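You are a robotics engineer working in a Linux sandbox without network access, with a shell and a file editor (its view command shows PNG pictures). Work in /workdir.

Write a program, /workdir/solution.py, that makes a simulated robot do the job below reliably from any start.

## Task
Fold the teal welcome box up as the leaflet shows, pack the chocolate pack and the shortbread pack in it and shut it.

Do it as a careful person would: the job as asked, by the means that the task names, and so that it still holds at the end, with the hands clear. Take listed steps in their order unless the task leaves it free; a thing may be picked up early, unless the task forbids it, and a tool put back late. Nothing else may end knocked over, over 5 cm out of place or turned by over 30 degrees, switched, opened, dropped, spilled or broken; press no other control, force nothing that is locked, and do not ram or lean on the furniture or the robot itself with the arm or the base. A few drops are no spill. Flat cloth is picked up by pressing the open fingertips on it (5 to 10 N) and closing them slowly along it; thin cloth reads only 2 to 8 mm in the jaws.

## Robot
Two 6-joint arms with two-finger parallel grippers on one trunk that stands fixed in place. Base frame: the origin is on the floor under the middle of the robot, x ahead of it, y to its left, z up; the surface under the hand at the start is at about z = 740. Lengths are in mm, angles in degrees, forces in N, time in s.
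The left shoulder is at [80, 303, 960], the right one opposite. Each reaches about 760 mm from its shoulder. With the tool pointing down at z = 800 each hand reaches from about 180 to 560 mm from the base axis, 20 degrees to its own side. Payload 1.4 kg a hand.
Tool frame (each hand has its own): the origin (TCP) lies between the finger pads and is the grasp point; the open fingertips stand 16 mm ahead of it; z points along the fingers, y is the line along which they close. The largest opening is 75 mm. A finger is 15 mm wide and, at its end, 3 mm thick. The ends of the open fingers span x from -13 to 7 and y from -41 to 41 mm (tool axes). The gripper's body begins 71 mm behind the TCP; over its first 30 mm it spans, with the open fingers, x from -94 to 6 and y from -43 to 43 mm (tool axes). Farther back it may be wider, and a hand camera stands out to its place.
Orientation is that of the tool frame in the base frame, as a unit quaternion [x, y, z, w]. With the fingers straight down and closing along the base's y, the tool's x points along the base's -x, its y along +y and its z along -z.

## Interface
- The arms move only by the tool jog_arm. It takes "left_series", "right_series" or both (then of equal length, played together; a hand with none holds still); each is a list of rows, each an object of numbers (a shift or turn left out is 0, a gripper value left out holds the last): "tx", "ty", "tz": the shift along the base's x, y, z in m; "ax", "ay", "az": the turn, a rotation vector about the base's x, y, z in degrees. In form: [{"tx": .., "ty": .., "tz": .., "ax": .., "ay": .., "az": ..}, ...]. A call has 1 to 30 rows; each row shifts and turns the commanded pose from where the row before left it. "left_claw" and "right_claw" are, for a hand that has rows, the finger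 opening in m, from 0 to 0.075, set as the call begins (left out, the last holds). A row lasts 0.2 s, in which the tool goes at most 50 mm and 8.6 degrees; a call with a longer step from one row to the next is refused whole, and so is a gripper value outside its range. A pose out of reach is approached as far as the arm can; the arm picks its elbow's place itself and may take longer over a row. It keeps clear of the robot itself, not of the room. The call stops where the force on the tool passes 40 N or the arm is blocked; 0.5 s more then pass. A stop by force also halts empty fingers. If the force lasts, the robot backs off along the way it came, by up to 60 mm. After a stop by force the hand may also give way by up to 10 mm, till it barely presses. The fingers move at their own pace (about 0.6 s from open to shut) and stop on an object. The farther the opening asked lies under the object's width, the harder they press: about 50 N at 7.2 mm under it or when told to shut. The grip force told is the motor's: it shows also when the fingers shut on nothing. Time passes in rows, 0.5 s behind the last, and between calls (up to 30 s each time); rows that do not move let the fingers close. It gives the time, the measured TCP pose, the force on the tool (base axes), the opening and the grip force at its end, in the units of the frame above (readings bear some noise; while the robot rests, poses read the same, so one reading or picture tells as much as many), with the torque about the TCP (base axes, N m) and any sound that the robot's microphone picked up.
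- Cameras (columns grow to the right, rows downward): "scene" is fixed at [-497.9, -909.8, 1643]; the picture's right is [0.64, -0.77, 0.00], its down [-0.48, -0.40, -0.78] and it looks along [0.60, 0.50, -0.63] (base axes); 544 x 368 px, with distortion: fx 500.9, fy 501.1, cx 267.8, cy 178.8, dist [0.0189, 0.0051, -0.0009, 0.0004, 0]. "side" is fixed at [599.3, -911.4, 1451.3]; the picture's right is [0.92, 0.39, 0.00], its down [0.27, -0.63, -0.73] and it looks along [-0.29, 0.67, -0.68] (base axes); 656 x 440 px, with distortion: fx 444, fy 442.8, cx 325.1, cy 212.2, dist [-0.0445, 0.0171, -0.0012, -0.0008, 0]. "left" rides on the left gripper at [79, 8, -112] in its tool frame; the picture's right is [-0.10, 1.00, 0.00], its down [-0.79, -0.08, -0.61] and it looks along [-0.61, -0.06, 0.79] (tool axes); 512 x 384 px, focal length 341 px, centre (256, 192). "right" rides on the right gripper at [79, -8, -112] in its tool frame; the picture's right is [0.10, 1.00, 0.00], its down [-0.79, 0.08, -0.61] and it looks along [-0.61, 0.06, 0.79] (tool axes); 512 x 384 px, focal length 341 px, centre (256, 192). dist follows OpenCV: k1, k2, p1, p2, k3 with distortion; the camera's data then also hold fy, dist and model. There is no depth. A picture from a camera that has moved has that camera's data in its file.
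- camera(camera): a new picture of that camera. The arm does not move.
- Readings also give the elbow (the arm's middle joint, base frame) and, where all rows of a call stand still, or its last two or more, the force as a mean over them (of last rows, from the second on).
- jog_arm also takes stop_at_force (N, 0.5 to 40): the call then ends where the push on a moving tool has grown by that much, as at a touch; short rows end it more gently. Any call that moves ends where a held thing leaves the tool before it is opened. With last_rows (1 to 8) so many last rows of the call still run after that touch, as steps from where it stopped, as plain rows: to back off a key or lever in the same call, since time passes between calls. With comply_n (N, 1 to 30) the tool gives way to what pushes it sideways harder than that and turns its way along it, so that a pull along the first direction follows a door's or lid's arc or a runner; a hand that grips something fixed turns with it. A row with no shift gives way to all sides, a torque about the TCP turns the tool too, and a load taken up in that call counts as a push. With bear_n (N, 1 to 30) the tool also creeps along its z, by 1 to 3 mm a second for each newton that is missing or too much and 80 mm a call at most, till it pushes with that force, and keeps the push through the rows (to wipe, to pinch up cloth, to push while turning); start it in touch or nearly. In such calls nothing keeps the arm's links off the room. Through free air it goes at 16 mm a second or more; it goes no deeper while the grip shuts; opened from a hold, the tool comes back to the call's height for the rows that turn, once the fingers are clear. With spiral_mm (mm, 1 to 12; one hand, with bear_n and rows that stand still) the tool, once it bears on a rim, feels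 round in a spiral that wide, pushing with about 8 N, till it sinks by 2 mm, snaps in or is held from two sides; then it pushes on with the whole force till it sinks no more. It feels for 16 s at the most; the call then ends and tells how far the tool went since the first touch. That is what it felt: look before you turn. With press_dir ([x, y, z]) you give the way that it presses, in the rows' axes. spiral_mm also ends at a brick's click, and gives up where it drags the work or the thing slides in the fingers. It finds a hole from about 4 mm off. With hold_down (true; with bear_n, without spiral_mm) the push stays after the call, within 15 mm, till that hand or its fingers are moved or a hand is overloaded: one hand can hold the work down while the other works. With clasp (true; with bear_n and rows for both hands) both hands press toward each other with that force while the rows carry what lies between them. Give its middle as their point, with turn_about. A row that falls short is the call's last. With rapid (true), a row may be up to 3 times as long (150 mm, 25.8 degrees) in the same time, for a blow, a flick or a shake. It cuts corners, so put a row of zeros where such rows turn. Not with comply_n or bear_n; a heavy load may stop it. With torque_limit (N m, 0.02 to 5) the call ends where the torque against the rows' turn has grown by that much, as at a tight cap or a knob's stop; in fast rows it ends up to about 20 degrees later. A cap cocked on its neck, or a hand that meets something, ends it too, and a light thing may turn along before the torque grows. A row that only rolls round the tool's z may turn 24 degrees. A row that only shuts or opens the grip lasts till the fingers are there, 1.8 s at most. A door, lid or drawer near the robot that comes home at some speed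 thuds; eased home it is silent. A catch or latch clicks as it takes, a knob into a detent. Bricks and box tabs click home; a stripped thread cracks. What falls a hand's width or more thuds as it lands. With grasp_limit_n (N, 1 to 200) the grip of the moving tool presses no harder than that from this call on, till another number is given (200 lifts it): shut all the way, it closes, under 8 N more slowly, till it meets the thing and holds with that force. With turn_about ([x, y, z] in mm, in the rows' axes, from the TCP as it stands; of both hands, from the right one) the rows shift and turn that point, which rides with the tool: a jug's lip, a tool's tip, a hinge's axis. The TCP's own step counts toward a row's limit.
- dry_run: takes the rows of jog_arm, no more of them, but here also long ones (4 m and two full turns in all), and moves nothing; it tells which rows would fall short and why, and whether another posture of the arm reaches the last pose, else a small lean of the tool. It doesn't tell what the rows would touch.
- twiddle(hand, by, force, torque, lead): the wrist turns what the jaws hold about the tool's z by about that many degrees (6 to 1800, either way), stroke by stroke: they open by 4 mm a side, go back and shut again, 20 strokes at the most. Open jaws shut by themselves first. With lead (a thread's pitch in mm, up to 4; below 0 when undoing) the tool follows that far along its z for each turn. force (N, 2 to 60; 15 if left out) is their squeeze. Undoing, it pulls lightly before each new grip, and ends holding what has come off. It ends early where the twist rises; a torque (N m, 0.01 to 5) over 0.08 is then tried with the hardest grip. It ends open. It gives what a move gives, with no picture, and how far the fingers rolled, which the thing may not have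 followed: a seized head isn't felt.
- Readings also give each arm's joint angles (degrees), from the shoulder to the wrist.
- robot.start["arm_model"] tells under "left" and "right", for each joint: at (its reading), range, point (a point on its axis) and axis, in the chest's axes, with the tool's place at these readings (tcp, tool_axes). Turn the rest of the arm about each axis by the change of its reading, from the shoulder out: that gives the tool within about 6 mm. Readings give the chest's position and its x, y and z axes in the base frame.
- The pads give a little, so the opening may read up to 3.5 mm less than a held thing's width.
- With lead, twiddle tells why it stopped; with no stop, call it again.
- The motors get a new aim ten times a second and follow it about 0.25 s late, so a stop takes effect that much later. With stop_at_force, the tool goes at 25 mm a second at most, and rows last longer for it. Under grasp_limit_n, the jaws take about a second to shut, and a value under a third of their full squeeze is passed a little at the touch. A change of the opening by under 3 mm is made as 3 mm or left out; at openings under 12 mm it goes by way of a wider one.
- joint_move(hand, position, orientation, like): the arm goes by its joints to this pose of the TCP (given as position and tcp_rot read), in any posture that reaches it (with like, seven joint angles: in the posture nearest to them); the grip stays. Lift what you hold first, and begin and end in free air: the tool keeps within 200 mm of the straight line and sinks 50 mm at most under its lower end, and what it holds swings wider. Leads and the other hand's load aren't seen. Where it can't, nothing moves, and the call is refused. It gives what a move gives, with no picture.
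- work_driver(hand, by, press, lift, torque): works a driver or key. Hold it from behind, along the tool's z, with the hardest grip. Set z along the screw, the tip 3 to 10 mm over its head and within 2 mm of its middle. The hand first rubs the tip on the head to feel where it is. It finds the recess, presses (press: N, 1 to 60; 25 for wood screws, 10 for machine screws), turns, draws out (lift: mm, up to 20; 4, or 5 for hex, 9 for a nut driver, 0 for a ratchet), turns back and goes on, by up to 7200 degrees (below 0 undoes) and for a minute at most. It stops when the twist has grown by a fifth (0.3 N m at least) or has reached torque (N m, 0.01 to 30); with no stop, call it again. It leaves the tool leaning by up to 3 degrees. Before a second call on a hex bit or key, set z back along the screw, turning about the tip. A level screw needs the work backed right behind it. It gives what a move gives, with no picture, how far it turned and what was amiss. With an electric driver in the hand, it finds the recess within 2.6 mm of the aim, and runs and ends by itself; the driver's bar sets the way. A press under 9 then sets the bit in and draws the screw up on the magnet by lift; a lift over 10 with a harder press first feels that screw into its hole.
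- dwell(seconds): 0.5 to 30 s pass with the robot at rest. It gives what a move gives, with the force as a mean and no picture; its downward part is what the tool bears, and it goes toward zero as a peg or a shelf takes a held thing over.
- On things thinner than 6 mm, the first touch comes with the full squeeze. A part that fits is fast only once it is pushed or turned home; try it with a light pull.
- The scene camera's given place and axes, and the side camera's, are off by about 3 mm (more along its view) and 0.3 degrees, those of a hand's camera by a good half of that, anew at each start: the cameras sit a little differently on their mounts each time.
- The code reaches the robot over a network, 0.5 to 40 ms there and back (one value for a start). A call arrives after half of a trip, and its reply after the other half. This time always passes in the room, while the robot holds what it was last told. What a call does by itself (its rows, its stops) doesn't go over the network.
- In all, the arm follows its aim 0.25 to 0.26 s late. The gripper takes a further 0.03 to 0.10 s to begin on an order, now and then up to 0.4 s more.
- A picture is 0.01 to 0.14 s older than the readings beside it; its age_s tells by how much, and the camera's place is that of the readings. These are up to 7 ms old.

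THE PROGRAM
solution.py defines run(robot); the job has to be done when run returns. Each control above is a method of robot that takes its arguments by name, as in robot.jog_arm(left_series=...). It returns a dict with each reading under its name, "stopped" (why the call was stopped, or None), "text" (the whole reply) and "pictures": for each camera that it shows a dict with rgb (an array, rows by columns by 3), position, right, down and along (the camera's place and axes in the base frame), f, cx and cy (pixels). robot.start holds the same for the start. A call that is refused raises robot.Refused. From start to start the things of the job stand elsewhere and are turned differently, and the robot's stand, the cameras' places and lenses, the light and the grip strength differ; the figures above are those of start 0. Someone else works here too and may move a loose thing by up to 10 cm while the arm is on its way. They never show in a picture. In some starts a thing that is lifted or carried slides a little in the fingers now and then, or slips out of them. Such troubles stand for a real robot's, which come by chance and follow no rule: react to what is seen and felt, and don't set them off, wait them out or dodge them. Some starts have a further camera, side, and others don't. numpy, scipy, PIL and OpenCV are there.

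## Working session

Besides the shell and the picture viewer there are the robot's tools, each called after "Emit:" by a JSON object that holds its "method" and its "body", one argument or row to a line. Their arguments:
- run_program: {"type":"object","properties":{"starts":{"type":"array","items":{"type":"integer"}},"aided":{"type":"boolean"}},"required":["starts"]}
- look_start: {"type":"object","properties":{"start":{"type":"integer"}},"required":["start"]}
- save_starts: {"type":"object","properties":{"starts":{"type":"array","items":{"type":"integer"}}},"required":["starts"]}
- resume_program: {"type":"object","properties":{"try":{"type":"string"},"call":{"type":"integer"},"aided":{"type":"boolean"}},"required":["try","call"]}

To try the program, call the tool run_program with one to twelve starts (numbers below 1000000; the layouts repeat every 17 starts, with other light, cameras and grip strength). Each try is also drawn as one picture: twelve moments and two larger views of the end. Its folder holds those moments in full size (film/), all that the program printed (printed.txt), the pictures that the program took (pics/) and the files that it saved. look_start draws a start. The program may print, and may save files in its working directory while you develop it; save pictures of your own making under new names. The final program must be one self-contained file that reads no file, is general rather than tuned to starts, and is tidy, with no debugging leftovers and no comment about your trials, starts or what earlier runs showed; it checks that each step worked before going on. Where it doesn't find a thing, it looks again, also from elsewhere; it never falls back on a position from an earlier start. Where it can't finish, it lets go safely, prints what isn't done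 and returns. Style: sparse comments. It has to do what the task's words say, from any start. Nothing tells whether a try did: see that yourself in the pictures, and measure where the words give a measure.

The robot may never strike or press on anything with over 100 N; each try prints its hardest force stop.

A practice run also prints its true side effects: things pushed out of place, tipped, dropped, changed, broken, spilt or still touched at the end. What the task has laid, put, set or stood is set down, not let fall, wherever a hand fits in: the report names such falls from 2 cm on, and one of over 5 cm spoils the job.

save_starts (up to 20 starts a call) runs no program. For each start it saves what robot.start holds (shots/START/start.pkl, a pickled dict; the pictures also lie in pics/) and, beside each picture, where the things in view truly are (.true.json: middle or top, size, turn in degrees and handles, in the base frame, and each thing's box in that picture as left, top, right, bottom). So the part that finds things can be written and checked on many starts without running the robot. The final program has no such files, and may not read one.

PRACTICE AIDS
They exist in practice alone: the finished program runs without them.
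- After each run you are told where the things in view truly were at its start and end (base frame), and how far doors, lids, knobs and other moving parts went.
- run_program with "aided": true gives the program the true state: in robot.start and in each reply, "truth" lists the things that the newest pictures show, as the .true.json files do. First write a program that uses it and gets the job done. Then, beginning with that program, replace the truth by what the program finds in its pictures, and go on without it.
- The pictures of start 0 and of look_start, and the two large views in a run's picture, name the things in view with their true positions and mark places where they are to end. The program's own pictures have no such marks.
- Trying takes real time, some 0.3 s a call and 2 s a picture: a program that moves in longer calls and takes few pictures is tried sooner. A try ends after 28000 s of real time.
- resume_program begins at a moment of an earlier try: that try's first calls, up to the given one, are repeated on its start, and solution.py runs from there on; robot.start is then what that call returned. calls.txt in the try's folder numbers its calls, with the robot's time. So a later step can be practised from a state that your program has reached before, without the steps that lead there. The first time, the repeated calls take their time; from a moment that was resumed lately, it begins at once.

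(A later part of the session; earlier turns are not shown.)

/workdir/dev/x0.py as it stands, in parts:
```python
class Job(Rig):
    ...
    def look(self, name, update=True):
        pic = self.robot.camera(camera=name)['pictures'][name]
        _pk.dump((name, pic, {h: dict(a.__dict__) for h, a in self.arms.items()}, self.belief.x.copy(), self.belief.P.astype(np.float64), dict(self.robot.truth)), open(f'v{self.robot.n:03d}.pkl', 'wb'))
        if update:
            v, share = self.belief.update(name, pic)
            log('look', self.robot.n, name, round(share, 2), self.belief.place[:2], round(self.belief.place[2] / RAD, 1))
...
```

```bash
cd /workdir/dev && cat see.py; cat x3.py
```

```text
from box import *
from types import SimpleNamespace

# ---------------------------------------------------------------- pictures


class View:
    """A picture with its camera."""

    def __init__(self, picture, C=None, R=None):
        self.C = np.array(picture['position'], float) if C is None else C
        self.R = camera_axes(picture) if R is None else R
        self.focal = np.array([picture['f'], picture.get('fy', picture['f'])])
        self.centre = np.array([picture['cx'], picture['cy']])
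        self.dist = np.array(picture.get('dist', np.zeros(5)), float)
        self.rgb = cv2.GaussianBlur(picture['rgb'].astype(np.float32), (0, 0), 0.7)
        self.size = np.array(self.rgb.shape[1::-1])
        red, green = self.rgb[..., 0], self.rgb[..., 1]
        self.teal = (green - red) / (green + red + 6)
        self.hidden = np.zeros(red.shape, np.uint8)

    def project(self, points):
        d = (points - self.C) @ self.R
        depth = d[..., 2]
        xy = d[..., :2] / np.maximum(depth, 1.0)[..., None]
        if self.dist.any():
            k1, k2, p1, p2, _ = self.dist
            x, y = xy[..., 0], xy[..., 1]
            r = np.minimum(x * x + y * y, 1.5)
            k = 1 + k1 * r + k2 * r * r
            xy = np.stack([x * k + 2 * p1 * x * y + p2 * (r + 2 * x * x),
                           y * k + p1 * (r + 2 * y * y) + 2 * p2 * x * y], -1)
        return xy * self.focal + self.centre, depth

    def rays(self, uv):
        xy = (np.asarray(uv, float) - self.centre) / self.focal
        if self.dist.any():
            xy = cv2.undistortPoints(xy.reshape(-1, 1, 2), np.eye(3), self.dist).reshape(xy.shape)
        return np.concatenate([xy, np.ones(xy.shape[:-1] + (1,))], -1) @ self.R.T

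    def on_plane(self, uv, z):
        rays = self.rays(uv)
        return self.C + rays * (z - self.C[2]) / np.minimum(rays[..., 2:], -1e-3)

    def inside(self, uv, depth, border=3):
        return (depth > 20) & (uv > border).all(-1) & (uv < self.size - border).all(-1)

    def fill(self, image, points, value=1, offset=0, hull=False):
        """Paint a polygon or a convex body, cut off before the camera."""
        depth = (points - self.C) @ self.R[:, 2] - 15
        n = len(points)
        pairs = [(i, j) for i in range(n) for j in range(n) if i != j] if hull and depth.min() < 0 else \
            [(i, (i + 1) % n) for i in range(n)]
        kept = []
        for i, j in pairs:
            if depth[i] > 0:
                kept.append(points[i])
            if depth[i] * depth[j] < 0:
                kept.append(points[i] + (points[j] - points[i]) * depth[i] / (depth[i] - depth[j]))
        if len(kept) > 2:
            uv = np.int32(np.clip(self.project(np.array(kept))[0] + offset - 0.5, -3e4, 3e4) * 8)
            cv2.fillPoly(image, [cv2.convexHull(uv) if hull else uv], value, shift=3)

    def hide_arms(self, arms, own=None):
        self.hidden[:] = 0
        for hand, arm in arms.items():
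            mask = np.zeros_like(self.hidden)
            p, R = arm.pose()
            pieces = hand_pieces(arm.width)
            for piece in pieces[:-3] if hand == own else pieces:
                self.fill(mask, piece @ R.T + p, hull=True)
            if hand != own:
                ball = cuboid([-38] * 3, [38] * 3)
                for a, b in arm_links(hand, arm.q):
                    self.fill(mask, np.vstack([a + ball, b + ball]), hull=True)
            self.hidden |= cv2.dilate(mask, np.ones((9, 9), np.uint8))
        if own is None:
            self.fill(self.hidden, PLATFORM, hull=True)


PLATFORM = cuboid((-130, -420, 850), (125, 420, 900))


def sample(image, uv):
    flat = (uv.reshape(-1, uv.shape[-2], 2) - 0.5).astype(np.float32)
    out = cv2.remap(image, flat[..., 0], flat[..., 1], cv2.INTER_LINEAR, borderMode=cv2.BORDER_REPLICATE)
    return out.reshape(uv.shape[:-1] + image.shape[2:])


def silhouette(view, Rs, ts, pad=0):
    image = np.zeros(tuple(view.size[::-1] + 2 * pad), np.uint8)
    for outline, R, t in zip(OUTLINES, Rs, ts):
        view.fill(image, outline @ R.T + t, offset=pad)
    return image


def teal_level(view):
    strong = view.teal[(view.teal > 0.2) & (view.hidden == 0)]
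    return 0.5 * np.median(strong) if len(strong) > 200 else 0.18


def turn_camera_onto_box(view, place, angles, pad=72):
    """Turn a poorly known camera so that the model covers the teal in its picture."""
    Rs, ts = panel_frames(place, angles)
    votes = np.where(view.hidden > 0, 0, np.where(view.teal > view.level, 1, -1)).astype(np.float32)
    votes = cv2.resize(votes, None, fx=0.25, fy=0.25, interpolation=cv2.INTER_AREA)
    start, best = view.R, (-np.inf, view.R)
    for roll in np.arange(-9, 10, 3) * RAD:
        view.R = start @ rz(roll)
        model = cv2.resize(np.float32(silhouette(view, Rs, ts, pad)), None, fx=0.25, fy=0.25, interpolation=cv2.INTER_AREA)
        score = cv2.matchTemplate(model, votes, cv2.TM_CCORR)
        score -= 0.03 * ((np.indices(score.shape) - pad // 4) ** 2).sum(0)
        _, value, _, at = cv2.minMaxLoc(score)
        if value > best[0]:
            shift = (np.array(at) * 4 - pad) / view.focal
            best = (value, view.R @ ry(shift[0]) @ rx(-shift[1]))
    view.R = best[1]


def visible_edges(view, place, angles):
    """Points where the picture should change from teal to something else, the way out of the teal,
    how the points shift that way with the unknowns, and their panels."""
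    Rs, ts = panel_frames(place, angles)
    use = (EDGE_CREASE < 0) | (np.abs(angles[EDGE_CREASE]) > 0.5)
    panel, cut = EDGE_PANEL[use], EDGE_CREASE[use] < 0
    point = np.einsum('nij,nj->ni', Rs[panel], EDGE_POINT[use]) + ts[panel]
    normal, face = np.einsum('nij,nj->ni', Rs[panel], EDGE_NORMAL[use]), Rs[panel][:, :, 2]
    ray, along = point - view.C, np.cross(face, normal)
    out = np.cross(ray, along)
    out /= np.linalg.norm(out, axis=1)[:, None] + 1e-9
    out *= np.sign((out * normal).sum(1))[:, None]
    near = HALF * np.where(cut[:, None], -np.sign((ray * face).sum(1))[:, None] * face, out)
    wide = cut & ((ray * normal).sum(1) < 0) & (np.abs((out * near).sum(1)) * view.focal[0] > np.linalg.norm(ray, axis=1))
    point = np.vstack([point + near, (point - near)[wide]])
    panel, out, along = (np.concatenate([a, a[wide]]) for a in (panel, out, along))
    uv, depth = view.project(point)
    keep = view.inside(uv, depth, 5)
    panel, point, out, along, uv, depth = (a[keep] for a in (panel, point, out, along, uv, depth))
    if not len(uv):
        return uv, uv, np.zeros((0, 9 + len(CREASES))), panel
    probes = point - view.C + np.array([-2.2, -0.8, 0.8, 2.2])[:, None, None] * out * (depth / view.focal[0])[:, None]
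    met, teal = (a.reshape(4, -1) for a in cast(view.C, probes.reshape(-1, 3), Rs, ts))
    keep = (teal[0] == teal[1]) & (teal[1] != teal[2]) & (teal[2] == teal[3]) & (met[1:3] == panel).any(0)
    out *= np.where(teal[0], 1, -1)[:, None]
    panel, point, out, along, uv = (a[keep] for a in (panel, point, out, along, uv))
    slope = np.stack([view.project(point + 0.1 * e)[0] - uv for e in np.eye(3)], -1) * 10
    tangent = np.einsum('nij,nj->ni', slope, along)
    n = np.c_[tangent[:, 1], -tangent[:, 0]]
    n /= np.linalg.norm(n, axis=1)[:, None] + 1e-9
    n *= np.sign((np.einsum('nij,nj->ni', slope, out) * n).sum(1))[:, None]
    keep = (sample(view.hidden, uv[:, None] + n[:, None] * [[-3], [4]]) == 0).all(1) if len(uv) else keep[:0]
    panel, point, slope, n, uv = (a[keep] for a in (panel, point, slope, n, uv))
    g = np.einsum('ni,nij->nj', n, slope)
    J = np.zeros((len(uv), 9 + len(CREASES)))
    J[:, :3], J[:, 3:6] = -g, -np.cross(point - view.C, g)
    J[:, 6:8], J[:, 8] = g[:, :2], np.cross(point - ts[0], g)[:, 2]
    axes = np.einsum('cij,cj->ci', Rs[1:], CREASE_AXIS)
    moments = np.cross(np.einsum('cij,cj->ci', Rs[1:], CREASE_AT) + ts[1:], axes)
    J[:, 9:] = MOVED_BY[panel] * (np.cross(point, g) @ axes.T + g @ moments.T)
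    return uv, n, J, panel


def find_edges(view, uv, n, reach):
    """Offset along n to where the teal ends near each point, and whether it does."""
    far = int(np.ceil(reach.max())) + 4
    s = np.arange(-far, far + 0.1, 0.5)
    spots = uv[:, None] + n[:, None] * s[:, None]
    rgb, teal = sample(view.rgb, spots), sample(view.teal, spots)
    bad = (sample(view.hidden, spots) > 0) | ~view.inside(spots, 100, 1)
    s, tint = s[6:-6], rgb[..., 1] - rgb[..., 0]
    step = tint[:, 4:-8] - tint[:, 8:-4]
    valid = (teal[:, 1:-11] > view.level) & (np.minimum(teal[:, 8:-4], teal[:, 11:-1]) < view.level) & ~bad[:, :-12] & ~bad[:, 12:]
    score = np.where(valid & (np.abs(s) <= reach[:, None]), step / (np.abs(tint[:, 1:-11]) + 5), 0)
    score *= 1 - 0.4 * np.minimum(np.abs(s) / reach[:, None], 1)
    k = score.argmax(1)
    weight = np.maximum(step, 0) ** 2 * (np.abs(np.arange(len(s)) - k[:, None]) <= 3)
    return (weight * s).sum(1) / (weight.sum(1) + 1e-9), score.max(1) > 0.15


def slide_box_onto_teal(view, place, angles, far):
    """The place, at most so far off, at which the model covers the teal in a picture best."""
    grid = np.indices((200, 200)).transpose(1, 2, 0) * 4.0 - 400 + place[:2]
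    uv, depth = view.project(np.concatenate([grid, np.full((200, 200, 1), TABLE + 5)], -1))
    votes = np.where(sample(view.teal, uv) > view.level, 1, -1) * (view.inside(uv, depth) & (sample(view.hidden, uv) == 0))
    pad, best = int(far / 4), (-np.inf, place)
    votes = np.pad(np.float32(votes), pad)
    for turn in np.arange(-3, 3.1) * 2.5 * RAD if far < 50 else np.arange(-12, 13) * 3 * RAD:
        model = np.zeros((200, 200), np.float32)
        for outline, R, t in zip(OUTLINES, *panel_frames(place + [0, 0, turn], angles)):
            corners = outline @ R.T + t
            shadow = corners[:, :2] + (corners - view.C)[:, :2] * np.clip((corners[:, 2:] - TABLE - 5) / np.maximum(view.C[2] - corners[:, 2:], 1), -1, 3)
            cv2.fillPoly(model, [np.int32((shadow - place[:2] + 400)[:, ::-1] * 2)], 1, shift=3)
        score = cv2.matchTemplate(votes, model, cv2.TM_CCORR) - 0.05 * ((np.indices((2 * pad + 1,) * 2) - pad) ** 2).sum(0)
        _, value, _, at = cv2.minMaxLoc(score)
        best = max(best, (value, place + [4 * (at[1] - pad), 4 * (at[0] - pad), turn]), key=lambda b: b[0])
    return best[1]


class Belief:
    """Joint Gaussian estimate of both arms' calibration, the fixed cameras, the box's place and its creases."""
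    SLOT = {'left': slice(0, 31), 'right': slice(31, 62), 'scene': slice(62, 68), 'side': slice(68, 74)}
    BOX = slice(74, 77 + len(CREASES))

    def __init__(self, arms):
        self.arms = arms
        fixed = np.r_[3, 3, 3, np.full(3, 0.3 * RAD)]
        self.x = np.r_[CAL_MEAN, CAL_MEAN, np.zeros(15 + len(CREASES))]
        self.P = np.diag(np.r_[CAL_SD, CAL_SD, fixed, fixed, 10, 10, 0.05, np.full(len(CREASES), 1e-3)] ** 2)

    @property
    def place(self):
        return self.x[74:77]

    @property
    def angles(self):
        return self.x[77:]

    @property
    def state(self):
        return self.x[self.BOX].copy()

    def angle(self, name):
        return self.angles[CREASES.index(name)] / RAD

    def doubt(self, name):
        k = 77 + CREASES.index(name)
        return np.sqrt(self.P[k, k]) / RAD

    def loosen(self, mm=0.0, turn=0.0, creases=0.0):
        self.P[self.BOX, self.BOX] += np.diag(np.r_[mm, mm, turn * RAD, creases * RAD * (self.angles > 0.1)] ** 2)

    def expect(self, name, degrees, spread):
        k = 77 + CREASES.index(name)
        self.x[k], self.P[k], self.P[:, k] = degrees * RAD, 0, 0
        self.P[k, k] = (spread * RAD) ** 2

    def assume(self, state):
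        """Expect the box in a state that a hand should have left it in."""
        self.place[:] = state[:3]
        for name, now, angle in zip(CREASES, self.angles.copy(), state[3:]):
            if abs(angle - now) > 1e-3:
                self.expect(name, angle / RAD, 8)

    def camera(self, name, picture, values):
        if name in self.arms:
            return self.arms[name].camera(values)
        return picture['position'] + values[:3], rot(values[3:]) @ camera_axes(picture)

    def view(self, name, picture):
        view = View(picture, *self.camera(name, picture, self.x[self.SLOT[name]]))
        view.hide_arms(self.arms, name if name in self.arms else None)
        view.level = teal_level(view)
        return view

    def sensitivity(self, name, picture):
        """How the camera's pose, the box's place and the creases follow from the state."""
        slot = self.SLOT[name]
        C0, R0 = self.camera(name, picture, self.x[slot])
        A = np.zeros((9 + len(CREASES), len(self.x)))
        A[6:, self.BOX] = np.eye(3 + len(CREASES))
        for k in range(slot.start, slot.stop):
            values = self.x[slot].copy()
            values[k - slot.start] += 1e-4
            C, R = self.camera(name, picture, values)
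            D = R @ R0.T
            A[:6, k] = np.r_[C - C0, D[2, 1], D[0, 2], D[1, 0]] * 1e4
        return A

    def update(self, name, picture, free=None, scores=None):
        """Fit the model to a picture and return the share of its edges that was found. The crease free may
        stand at any angle; how well each of SWEEP fits is added to scores."""
        sight = Sight(self, name, picture)
        y = np.zeros(len(sight.S))
        if sight.vague > 1.5 * RAD:
            turn_camera_onto_box(sight.view, self.place, self.angles)
            y[3:6] = rotvec(sight.view.R @ sight.R.T)
        skip = MOVED_BY[:, CREASES.index(free)] if free else np.zeros(len(NAMES), bool)
        fit = sight.fit(y, skip)
        for far in (40, 140):
            if fit.share < 0.82 and sight.vague < 1.5 * RAD:
                fit = max(fit, sight.refit(far, skip), key=lambda f: f.merit)
        sight.anew = fit.anew
        if free and fit.share > 0.5:
            total, k = scores + sight.sweep(fit.y, free), 9 + CREASES.index(free)
            fit.y[k] = SWEEP[total.argmax()] * RAD - self.angles[k - 9]
            fit = sight.fit(fit.y, skip & False, (5, 3, 2.5), [k], 4 * RAD)
            if fit.share > SURE:
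                scores[:] = total
        sight.view.marks = fit
        if fit.share > SURE:
            for k, (value, spread) in fit.anew.items():
                j = self.BOX.start + k - 6
                self.x[j], self.P[j], self.P[:, j] = self.x[j] + value, 0, 0
                self.P[j, j] = spread ** 2
            K = self.P @ sight.A.T @ np.linalg.inv(fit.S)
            self.x += K @ (fit.y - fit.mean)
            self.P -= K @ (fit.S - fit.after) @ K.T
            self.P = (self.P + self.P.T) / 2
            for hand, arm in self.arms.items():
                arm.cal = self.x[self.SLOT[hand]].copy()
        return sight.view, fit.share


SWEEP = np.arange(-6, 153, 3.0)
SURE = 0.72


class Sight:
    """One picture against the belief. The unknowns are the changes of the camera's pose, the box's place and the creases."""

    def __init__(self, belief, name, picture):
        self.view, self.box, self.A = belief.view(name, picture), belief.x[belief.BOX].copy(), belief.sensitivity(name, picture)
        self.C, self.R, self.S = self.view.C, self.view.R, self.A @ belief.P @ self.A.T
        self.vague, self.anew = np.sqrt(np.trace(self.S[3:6, 3:6])), {}
        shift, turn = (0.6 + 150 * self.vague ** 2, 0.12 * RAD + 0.3 * self.vague ** 2) if name in SIGN else (0.2, 0.02 * RAD)
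        self.S[:6, :6] += np.diag(np.repeat([shift, turn], 3) ** 2)

    def edges(self, y):
        self.view.C, self.view.R = self.C + y[:3], rot(y[3:6]) @ self.R
        return visible_edges(self.view, self.box[:3] + y[6:9], self.box[3:] + y[9:])

    def fit(self, y, skip, limits=(22, 16, 11, 7, 5, 3, 2.5), anew=(), spread=0.0):
        """Unknowns listed in anew forget what was believed and begin at y."""
        fit = SimpleNamespace(y=y.copy(), mean=np.zeros(len(y)), S=self.S.copy(), share=0.0, merit=0.0,
                              anew={**self.anew, **{k: (y[k], s) for k, s in zip(anew, np.ones(len(anew)) * spread)}})
        for k, (value, sd) in fit.anew.items():
            fit.mean[k], fit.S[k], fit.S[:, k] = value, 0, 0
            fit.S[k, k] = sd ** 2
        prior = np.linalg.inv(fit.S)
        for limit in limits:
            uv, n, J, panel = self.edges(fit.y)
            uv, n, J = (a[~skip[panel]] for a in (uv, n, J))
            if len(uv) < 10:
                fit.share = fit.merit = 0.0
                break
            reach = np.clip(3.5 * np.sqrt(((J @ fit.S) * J).sum(1)), 2.5, limit)
            offset, found = find_edges(self.view, uv, n, reach)
            move = np.zeros(len(y))
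            for _ in range(3):
                weight = found / (1 + ((offset - J @ move) / (0.25 * reach)) ** 2) / (0.6 + 0.1 * reach) ** 2
                fit.after = np.linalg.inv(J.T @ (J * weight[:, None]) + prior)
                move = fit.after @ (J.T @ (weight * offset) - prior @ (fit.y - fit.mean))
            fit.y += move
            fit.uv, fit.good, fit.rest = uv, found & (np.abs(offset - J @ move) < 1.2), offset - J @ move
            fit.share, fit.merit = fit.good.sum() / max(len(uv), 25), 2 * fit.good.sum() - len(uv) - 15 * bool(fit.anew)
        return fit

    def refit(self, far, skip):
        """Fit as if the box had been moved."""
        y = np.zeros(len(self.S))
        self.view.C, self.view.R = self.C, self.R
        y[6:9] = slide_box_onto_teal(self.view, self.box[:3], self.box[3:], far) - self.box[:3]
        return self.fit(y, skip, anew=[6, 7, 8], spread=np.array([8, 8, 3 * RAD]))

    def sweep(self, y, name):
        """For each angle of one crease, the edges that are found less those that are missing."""
        k, y, scores = 9 + CREASES.index(name), y.copy(), []
        for angle in SWEEP * RAD:
            y[k] = angle - self.box[k - 6]
            uv, n, J, _ = self.edges(y)
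            if len(uv):
                slack = 1.5 + 1.5 * RAD * np.abs(J[:, k])
                offset, found = find_edges(self.view, uv, n, slack + 1)
                scores.append((2 * found / (1 + (offset / slack) ** 4) - 1).sum())
            else:
                scores.append(0)
        return np.array(scores)


GRID_ORIGIN, GRID_STEP, GRID_SHAPE = np.array([-100.0, -900.0]), 4.0, (300, 420)


def table_grid(z=TABLE):
    cells = np.indices(GRID_SHAPE).transpose(1, 2, 0) * GRID_STEP + GRID_ORIGIN
    return np.concatenate([cells, np.full(GRID_SHAPE + (1,), z)], -1)


def find_blank(views):
    """Place of the flat blank from pictures of the table, and the share of it that shows teal."""
    votes = np.zeros(GRID_SHAPE, np.float32)
    for view in views:
        uv, depth = view.project(table_grid())
        seen = view.inside(uv, depth) & (sample(view.hidden, uv) == 0)
        votes += seen * np.where(sample(view.teal, uv) > view.level, 1, -1)
    votes = np.pad(np.clip(votes, -1, 1), 90)
    best = (-np.inf, None, 1)
    for yaw in np.arange(0, 360, 3) * RAD:
        model = np.zeros((181, 181), np.float32)
        for outline in OUTLINES:
            cv2.fillPoly(model, [np.int32(((outline @ rz(yaw).T)[:, 1::-1] / GRID_STEP + 90) * 8)], 1, shift=3)
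        area = model.sum()
        model -= 0.5 * (cv2.dilate(model, np.ones((9, 9), np.uint8)) - model)
        _, value, _, at = cv2.minMaxLoc(cv2.matchTemplate(votes, model, cv2.TM_CCORR))
        if value > best[0]:
            best = (value, np.r_[GRID_ORIGIN + GRID_STEP * np.array(at[::-1]), yaw], area)
    return best[1], best[0] / best[2]
def tipoff(R, side, w):
    ys = [side * w / 2] if side else [-3, 3]
    c = np.array([(x, y, 16) for x in (-5, 6) for y in ys])
    return c[(c @ R.T)[:, 2].argmin()]
def boot(robot):
    robot = Spy(robot); J = Cell(robot); robot.job = J; B = J.belief
    J.fixtures = np.array([(555 + .72 * z, y, 740 + z) for y in range(-400, 40, 15) for z in range(0, 270, 10)])
    pic = robot.start['pictures']['scene']
    B.place[:] = find_blank([B.view('scene', pic)])[0]; B.update('scene', pic)
    J.park('right')
    for h in ('left', 'right'):
        for k in range(6): J.survey(h)
        J.park(h)
        log(np.degrees(J.arms[h].trail).round(2).T.tolist())
    J.look('scene')
    save(J, 'cal')
    return J
def run(robot):
    J = boot(robot); robot = J.robot
    L, Rr = J.arms['left'], J.arms['right']
    def tip(A, o): p, R2 = A.pose(); return J.in_box(p + R2 @ o)
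    R = leaning(-40, 30, 140); oh = tipoff(R, 0, 0); p = J.spot(55, 10, 2.7) - R @ oh
    J.travel('left', p + [0, 0, 30], R, 0)
    J.go('left', p + [0, 0, 6], R, 10); log(tip(L, oh), J.settle('left', p + [0, 0, 6], R, point=oh), tip(L, oh))
    for f in (3, 12):
        J.go('left', p, R, 10, force=-UP * f); log('hold', f, tip(L, oh), L.force)
    out = J.way(-1, 0); up = UP
    R = frame(-UP - .1 * out + np.tan(30 * RAD) * np.array([0, 1, 0]), -out); o = tipoff(R, -1, 75)
    def pose(r, z): return J.spot(-91.5 - r, 25, z) - R @ o, R
    J.travel('right', *pose(53, 30), 75); J.go('right', *pose(53, 6), 10); log(tip(Rr, o)); log('settle', J.settle('right', *pose(53, 6), .7, point=o), tip(Rr, o))
    J.go('right', *pose(53, 0), 3, force=-2 * up); log('down', tip(Rr, o), Rr.force)
    save(J, 'down')
    for f in (2.5, 5):
        J.go('right', *pose(49, 0), 3, force=-1 * up - f * out); log('in', tip(Rr, o), Rr.force, np.degrees(Rr.behind), robot.tell())
    for a in (2, 4, 7, 10, 15, 20, 25, 35, 45, 55, 65):
        c, s = np.cos(a * RAD), np.sin(a * RAD)
        J.go('right', *pose(49 * c, 49 * s), 5, force=-5 * (c * out + s * up) * (1 if a < 30 else .3)); log(a, tip(Rr, o), Rr.force, np.degrees(Rr.behind), robot.tell())
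    for r in (0, -10, -20, -30, -38):
        J.go('right', *pose(r, 30), 6); log('push', r, tip(Rr, o), Rr.force, np.degrees(Rr.behind), robot.tell())
        J.go('right', *pose(42, 30), 10); log('  back', tip(Rr, o), robot.tell())
    robot.dwell(seconds=20); log(robot.tell())
    J.go('right', *pose(42, 100), 20); J.snap('right'); J.snap('side'); J.snap('scene'); log(robot.tell())
    save(J, 'end'); finish(J)
```

```bash
cd /workdir/runs; cat 053_start10/log.txt | sed 's/ T \([0-9]*,-*[0-9]*\) y/ \1 y/; s/; the commanded.*//; s/np.float64//g' | cut -c1-170 | grep -vE '^look' | head -80; echo; grep -n -A22 "bend the flap" 042_start10/log.txt | cut -c1-170 | head -60
```

```text
479 press the front wall home  ('left', -1, 0) 1 405,3 y179 
492 press 5 tip [  3.  -77.3  50. ] w 59.8 [ 0.8 -2.3  6.4]  405,3 y179 top=80 inner=99
   ! 493 jog_arm heard: click, click
493 press 10 tip [  3.2 -77.8  48.7] w 59.8 [-0.7 -0.5 10.8] heard: click, click 404,3 y179 
494 press 15 tip [  3.7 -77.5  47.7] w 59.8 [ 2.6 -4.9 16.2] heard: click, click 404,3 y179 z742 t1 
495 press 20 tip [  5.4 -78.3  45.7] w 59.8 [ 1.2 -2.9 19.2] heard: click, click 404,3 y179 z743 t1 top=83 inner=96
496 press 24 tip [  5.8 -78.4  43.9] w 59.8 [-2.6 -0.4 22.5] heard: click, click 404,4 y179 z744 t2 top=89 inner=90
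498 off tip [  1.2 -80.5 112.3] w 60.1 404,6 y179 top=91
== checkpoint seated call 498 t 948.6
498 bend the flap  ('right', 1, -12, 0, 36, 8) 1 404,6 y179 
513  nip in -12.8 -0.6 out 39.7 -2.2 w 49.5 g 5.7 F 14 -2.8 404,6 y179 
521  roll 18  40/4 40/3 40/4 40/3 39/0 398,16 y-180 
   seen flap -2 true 0 in 2 ck 527
527 bend the flap  ('right', 1, -12, 0, 36, 8) 1 400,22 y-180 
541  nip in -12.6 -0.5 out 41.0 -2.0 w 50.6 g 8.9 F 14 -2.4 400,22 y-180 
544  roll 4  46/2 45/0 400,23 y-180 
   seen flap -4 true 1 in 2 ck 550
550 bend the flap  ('right', 1, -12, 0, 36, 8) 1 401,30 y-180 
565  nip in -11.0 -0.9 out 42.6 -2.7 w 50.6 g 9.5 F 14 -3.4 401,29 y-180 
567  roll -1  46/1 401,31 y-180 flap=3
   seen flap -2 true 1 in 2 ck 573
573 bend the flap  ('right', 1, -12, 0, 36, 8) 1 401,32 y-180 
588  nip in -6.7 -1.1 out 44.8 -3.0 w 48.6 g 0.0 F 16 -3.6 400,32 y180 
589  nip in -6.2 -1.1 out 42.6 -3.0 w 45.8 g 0.1 F 15 -3.6 400,31 y180 
590  nip in -5.4 -1.2 out 42.7 -2.9 w 45.1 g 12.7 F 16 -3.6 400,31 y180 
596  roll 22  45/10 44/8 44/6 44/5 43/4 42/0 400,31 y180 flap=5
   seen flap 4 true 5 in 2 ck 602
== checkpoint pried call 602 t 1084.2
602 pair  ('right', 1, -15, 0, {'back': 55, 'flap': 8}) 1 ('left', 0, 10, -60, 20, 180) 1.0 400,32 y180 
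611 shut tip [-24.  294.5  55.4] w 0.0 400,32 y180 
   seen back -1 true 0 in 2 ck 616
== checkpoint back call 616 t 1117.4
616 pair  ('right', -1, 15, 222, {'wing+': 120, 'back': (-0.8686118389728863)}) 0.98 ('left', 45, 10, -60, 20, 180) 0.98 400,32 y-180 
625 shut tip [ 77.1 209.   61.2] w 0.0 400,32 y-180 
   seen back 0 true 0 in 2 ck 630
   seen wing+ -1 true 0 in 2 ck 632
632 pair  ('right', -1, 15, 222, {'wing+': 120, 'back': (-0.4307370092413901)}) 0.98 ('left', 45, 10, -60, 20, 180) 0.98 400,32 y-180 
641 shut tip [ 78.5 211.5  61.5] w 0.0 400,32 y-180 
   seen back -1 true 0 in 2 ck 646
   seen wing+ 0 true 0 in 4 ck 650
650 pair  ('right', -1, 15, 222, {'wing+': 120, 'back': (-0.6515087957415286)}) 1 ('left', 45, 10, -60, 20, 180) 1.0 399,32 y-180 
659 shut tip [ 79.3 216.2  61.6] w 0.0 399,32 y-180 
   seen back -1 true 0 in 2 ck 664
   seen wing+ -1 true 0 in 2 ck 666
666 pair  ('right', -1, 0, 222, {'wing-': 140, 'back': (-0.7221500983898211)}) 0.27 ('left', 45, -20, -60, 20, 180) 0.27 399,32 y-180 
675 shut tip [-106.8  209.    60.2] w 0.0 399,32 y-180 
   ! 679 jog_arm right hand short: row 3 (row 3: joint 4 at its end (1 is at the shoulder); short by 32.0 mm and 2.0 degrees)
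   seen back -1 true 0 in 5 ck 683
   seen wing- 0 true 0 in 2 ck 685
685 pair  ('right', 1, 0, 222, {'wing-': 140, 'back': (-0.5696283158380955)}) 0.3 ('left', 45, -20, -60, 20, 180) 0.3 399,33 y-180 
694 shut tip [-90.  241.6  37.3] w 0.0 398,32 y180 
   seen back -1 true 0 in 2 ck 699
   seen wing- 0 true 0 in 2 ck 701
701 pair  ('right', -1, 0, 222, {'wing-': 140, 'back': (-0.605021189721489)}) 0.36 ('left', 45, -20, -60, 20, 180) 0.36 398,32 y180 
710 shut tip [-86.6 225.7  38.5] w 0.0 397,32 y179 
   seen back -1 true 0 in 2 ck 715
   seen wing- 0 true 0 in 2 ck 717
== checkpoint wings call 717 t 1333.8
there is no room for both hands
```

```bash
cd /workdir/runs; grep -hE "bend the| nip| roll |seen" 04[1-8]_start10/log.txt | sed 's/ T \([0-9]*,-*[0-9]*\) y/ \1 y/' | cut -c1-130 | head -120
```

```text
   seen front ear+ 5 true 6 in 2 ck 637
   seen front ear- 82 true 82 in 10 ck 661
   seen back ear+ 0 true 0 in 2 ck 677
   seen back ear+ 81 true 80 in 2 ck 644
   seen back ear- 84 true 84 in 2 ck 659
   seen front ear+ 32 true 33 in 4 ck 676
   seen front ear+ 82 true 84 in 4 ck 693
   seen front ear- 77 true 77 in 2 ck 708
   seen front 34 true 38 in 2 ck 735
746 roll 110 tip [ -0.8 -66.2  48.4] w 41.1 0.2  414,-22 y177 inner=75
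748 roll 125 tip [  0.  -65.1  47.2] w 36.3 0.5  414,-22 y177 top=11 inner=81
750 roll 140 tip [ -0.7 -65.8  47.3] w 30.4 6.6  414,-22 y177 side-=79 top=6 inner=91
752 roll 152 tip [ -0.7 -69.3  46.4] w 24.9 5.8  414,-22 y177 fear+=90 fear-=90 inner=101
754 roll 164 tip [ -0.5 -70.7  45.7] w 21.6 18.3  414,-22 y177 side-=81 inner=108
756 roll 172 tip [ -0.6 -72.4  45.8] w 18.0 25.3  414,-22 y177 side+=82 inner=114
758 roll 180 tip [ -0.8 -73.6  45.5] w 15.6 33.7  414,-22 y177 top=4 inner=118
36 bend the top  ('left', -1, 12, 0, 36, 7) 1 376,-20 y178 
44  nip in -6.9 -4.3 out 57.3 -6.2 w 61.2 g 0.4 F 16 -1.8 376,-20 y178 
45  nip in -6.0 -3.9 out 54.2 -5.9 w 57.2 g 0.3 F 17 -1.8 376,-19 y178 
46  nip in -5.5 -4.1 out 52.9 -5.9 w 55.4 g 7.3 F 18 -1.8 376,-19 y179 
53  roll 27  55/7 55/7 55/6 55/4 55/3 55/2 54/0 376,-19 y179 
   seen top 1 true 1 in 2 ck 59
59 bend the top  ('left', -1, 12, 0, 36, 7) 1 376,-19 y179 
67  nip in -6.3 -3.9 out 57.2 -6.2 w 60.5 g 0.3 F 18 -2.0 376,-18 y179 
68  nip in -6.0 -3.8 out 54.6 -6.2 w 57.6 g 0.1 F 18 -2.0 376,-18 y179 
69  nip in -5.3 -3.7 out 52.4 -5.7 w 54.8 g 0.7 F 18 -2.0 376,-18 y179 
70  nip in -4.8 -3.8 out 51.9 -5.1 w 53.7 g 10.9 F 19 -2.0 376,-18 y179 
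79  roll 36  54/10 54/10 53/9 53/7 53/7 53/5 52/4 52/3 52/1 376,-18 y179 top=27 inner=14
   seen top 10 true 10 in 2 ck 85
   seen top 66 true 58 in 4 ck 107
116 bend the side-  ('right', 1, -12, 35, 36, 8) 0.98 370,-22 y179 
124  nip in -8.6 -3.2 out 51.4 -4.7 w 57.0 g 0.0 F 22 -1.6 370,-22 y179 
125  nip in -10.2 -3.9 out 48.0 -5.6 w 55.2 g 6.7 F 22 -1.6 370,-22 y179 
135  roll 36  54/14 54/14 53/13 53/11 53/9 52/6 52/5 52/3 50/0 370,-22 y179 side-=15
   seen side- 14 true 15 in 2 ck 141
141 bend the side-  ('right', 1, -12, 35, 36, 8) 1 370,-22 y179 
149  nip in -9.0 -4.4 out 50.1 -6.4 w 56.1 g 0.1 F 22 -2.0 370,-22 y179 
150  nip in -9.3 -4.3 out 46.4 -6.2 w 52.8 g 3.7 F 22 -2.0 370,-22 y179 
151  nip in -9.3 -4.3 out 45.7 -6.2 w 52.1 g 14.6 F 21 -2.0 370,-22 y179 
158  roll 27  52/15 52/12 52/11 51/8 51/6 50/3 50/0 370,-22 y179 side-=49
   seen side- 24 true 25 in 2 ck 164
   seen side- 81 true 82 in 2 ck 176
185 bend the side+  ('right', -1, 25, 0, 36, 8) 1 428,-26 y179 
195  nip in -3.8 -1.6 out 56.6 -3.5 w 57.4 g 0.1 F 18 -3.1 427,-26 y179 
196  nip in -3.4 -1.6 out 53.9 -3.2 w 54.3 g 0.1 F 20 -3.1 427,-26 y179 
197  nip in -3.5 -1.4 out 50.8 -3.1 w 51.3 g 0.0 F 20 -3.1 427,-26 y179 
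198  nip in -2.7 -1.4 out 49.9 -3.1 w 49.7 g 14.4 F 20 -3.1 427,-26 y179 
207  roll 36  50/14 50/13 50/13 49/12 49/10 49/8 48/7 48/6 48/4 427,-26 y179 side+=40
   seen side+ 20 true 19 in 2 ck 213
213 bend the side+  ('right', -1, 25, 0, 36, 8) 1 426,-27 y180 
223  nip in -3.7 -1.8 out 53.4 -3.8 w 54.1 g 1.5 F 19 -3.3 425,-27 y180 
224  nip in -3.0 -1.6 out 50.9 -3.4 w 51.0 g 0.1 F 18 -3.3 424,-27 y180 
225  nip in -3.0 -1.6 out 49.5 -3.3 w 49.5 g 9.1 F 20 -3.3 424,-26 y180 
232  roll 17  45/4 45/2 45/3 45/2 45/1 425,-27 y180 side+=40
   seen side+ 20 true 19 in 2 ck 238
238 bend the side+  ('right', -1, 25, 0, 36, 8) 1 425,-27 y180 
247  nip in -5.5 -1.6 out 52.5 -3.4 w 55.0 g 1.4 F 20 -2.7 425,-27 y180 
248  nip in -4.5 -1.7 out 49.5 -3.7 w 51.0 g 1.1 F 19 -2.7 424,-27 y-180 
249  nip in -4.0 -1.8 out 49.2 -3.5 w 50.2 g 12.3 F 21 -2.7 424,-27 y-180 
255  roll 22  50/11 50/10 50/8 49/6 49/3 48/1 424,-27 y180 side+=47
   seen side+ 24 true 24 in 2 ck 261
   seen side+ 75 true 75 in 2 ck 273
273 bend the side+  ('right', -1, 35, 0, 36, 32) 1 425,-21 y-179 
   seen side+ 80 true 81 in 2 ck 303
   seen back ear+ 78 true 78 in 2 ck 326
   seen back ear- 78 true 78 in 2 ck 341
the front ear+ is not to be seen
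36 bend the side-  ('right', 1, -12, 35, 36, 8) 0.77 376,-20 y178 
45  nip in -7.4 -4.1 out 52.6 -5.9 w 57.0 g 0.0 F 22 -2.0 376,-20 y178 
46  nip in -7.3 -4.5 out 49.6 -6.4 w 53.9 g 0.0 F 21 -2.0 376,-20 y178 
47  nip in -6.1 -3.3 out 48.8 -4.9 w 51.9 g 5.1 F 22 -2.0 376,-20 y178 
57  roll 36  50/14 50/14 50/12 50/11 50/10 50/8 49/7 49/5 48/3 376,-20 y178 side-=41
   seen side- 20 true 20 in 2 ck 63
   seen side- 81 true 82 in 4 ck 77
86 bend the side+  ('right', -1, 25, 0, 36, 8) 1 428,-28 y179 
97  nip in -4.2 1.6 out 55.2 -1.0 w 56.5 g 0.0 F 4 -3.5 428,-28 y179 
99  nip in -1.7 -2.3 out 55.0 -4.5 w 53.7 g 0.2 F 22 -3.5 427,-28 y179 
101  nip in -8.4 -2.0 out 52.2 -2.5 w 57.6 g 0.1 F 19 -1.0 433,-29 y179 
102  nip in -7.8 -2.1 out 48.7 -2.8 w 53.5 g 0.1 F 19 -1.0 433,-29 y179 
103  nip in -7.2 -2.3 out 46.4 -3.1 w 50.6 g 1.0 F 20 -1.0 432,-29 y179 
104  nip in -6.9 -2.3 out 46.0 -2.9 w 49.9 g 13.3 F 20 -1.0 432,-29 y179 
113  roll 36  50/14 50/13 50/12 50/10 49/10 49/8 49/7 49/5 48/4 432,-29 y179 side+=39
   seen side+ 19 true 18 in 2 ck 119
   seen side+ 75 true 75 in 2 ck 131
131 bend the side+  ('right', -1, 35, 0, 36, 32) 1 432,-22 y180 
   seen side+ 78 true 78 in 2 ck 161
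161 bend the side+  ('right', -1, 35, 0, 36, 32) 1 434,-17 y178 
   seen side+ 77 true 78 in 4 ck 195
195 bend the side+  ('left', 1, -35, 0, 36, 32) 1 436,-4 y178 
   seen side+ 79 true 80 in 2 ck 229
   seen back ear+ 85 true 84 in 2 ck 251
   seen back ear- 77 true 78 in 2 ck 266
   seen front ear+ 31 true 32 in 2 ck 281
   seen front ear+ 84 true 83 in 2 ck 296
   seen front ear- 78 true 78 in 2 ck 311
312 bend the top  ('left', -1, 25, 0, 36, 8) 0.59 409,-25 y178 
326  nip in -8.1 -4.1 out 57.8 -6.5 w 62.9 g 0.4 F 14 -1.2 408,-24 y178 
327  nip in -7.4 -3.9 out 55.7 -5.6 w 60.1 g 0.3 F 14 -1.2 408,-23 y178 
328  nip in -6.8 -4.0 out 53.2 -5.4 w 57.0 g 0.0 F 14 -1.2 408,-23 y178 
329  nip in -6.2 -4.2 out 51.4 -5.0 w 54.6 g 8.5 F 14 -1.2 408,-23 y178 
336  roll 27  54/8 54/7 54/7 54/5 54/4 54/3 53/0 408,-23 y178 
   seen top 0 true 1 in 2 ck 342
342 bend the top  ('left', -1, 25, 0, 36, 8) 0.59 408,-23 y178 
350  nip in -10.2 -3.7 out 55.9 -5.8 w 63.1 g 0.0 F 13 -0.8 407,-22 y178 
351  nip in -9.7 -3.8 out 53.6 -5.0 w 60.3 g 0.9 F 13 -0.8 407,-21 y178 
352  nip in -8.1 -3.9 out 52.3 -4.8 w 57.4 g 8.1 F 14 -0.8 407,-21 y178 
358  roll 14  52/7 52/6 52/5 50/0 407,-21 y178 
   seen top 1 true 1 in 2 ck 364
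364 bend the top  ('left', -1, 25, 0, 36, 8) 0.58 406,-21 y178 
372  nip in -9.8 -4.1 out 56.1 -6.2 w 62.9 g 0.1 F 16 -0.8 406,-20 y178 
373  nip in -9.0 -4.0 out 54.1 -5.3 w 60.1 g 0.2 F 14 -0.8 406,-20 y178 
374  nip in -7.9 -4.1 out 51.6 -5.0 w 56.5 g 1.9 F 13 -0.8 406,-19 y178 
375  nip in -6.8 -4.0 out 51.2 -4.6 w 55.0 g 8.1 F 15 -0.8 406,-19 y178 
378  roll 6  50/2 50/1 406,-20 y178 top=4 inner=6
   seen top 1 true 1 in 2 ck 384
384 bend the top  ('left', -1, 25, 0, 36, 8) 0.58 406,-20 y178 
393  nip in -9.4 -4.1 out 56.7 -6.6 w 63.1 g 0.6 F 15 -1.3 406,-19 y178 
394  nip in -8.5 -4.0 out 54.6 -5.9 w 60.1 g 0.8 F 14 -1.3 406,-19 y178 
395  nip in -7.4 -4.2 out 53.2 -5.5 w 57.6 g 9.1 F 13 -1.3 406,-18 y178 
404  roll 27  52/7 52/6 52/6 52/4 52/4 51/3 51/1 405,-19 y178 top=19 inner=14
```

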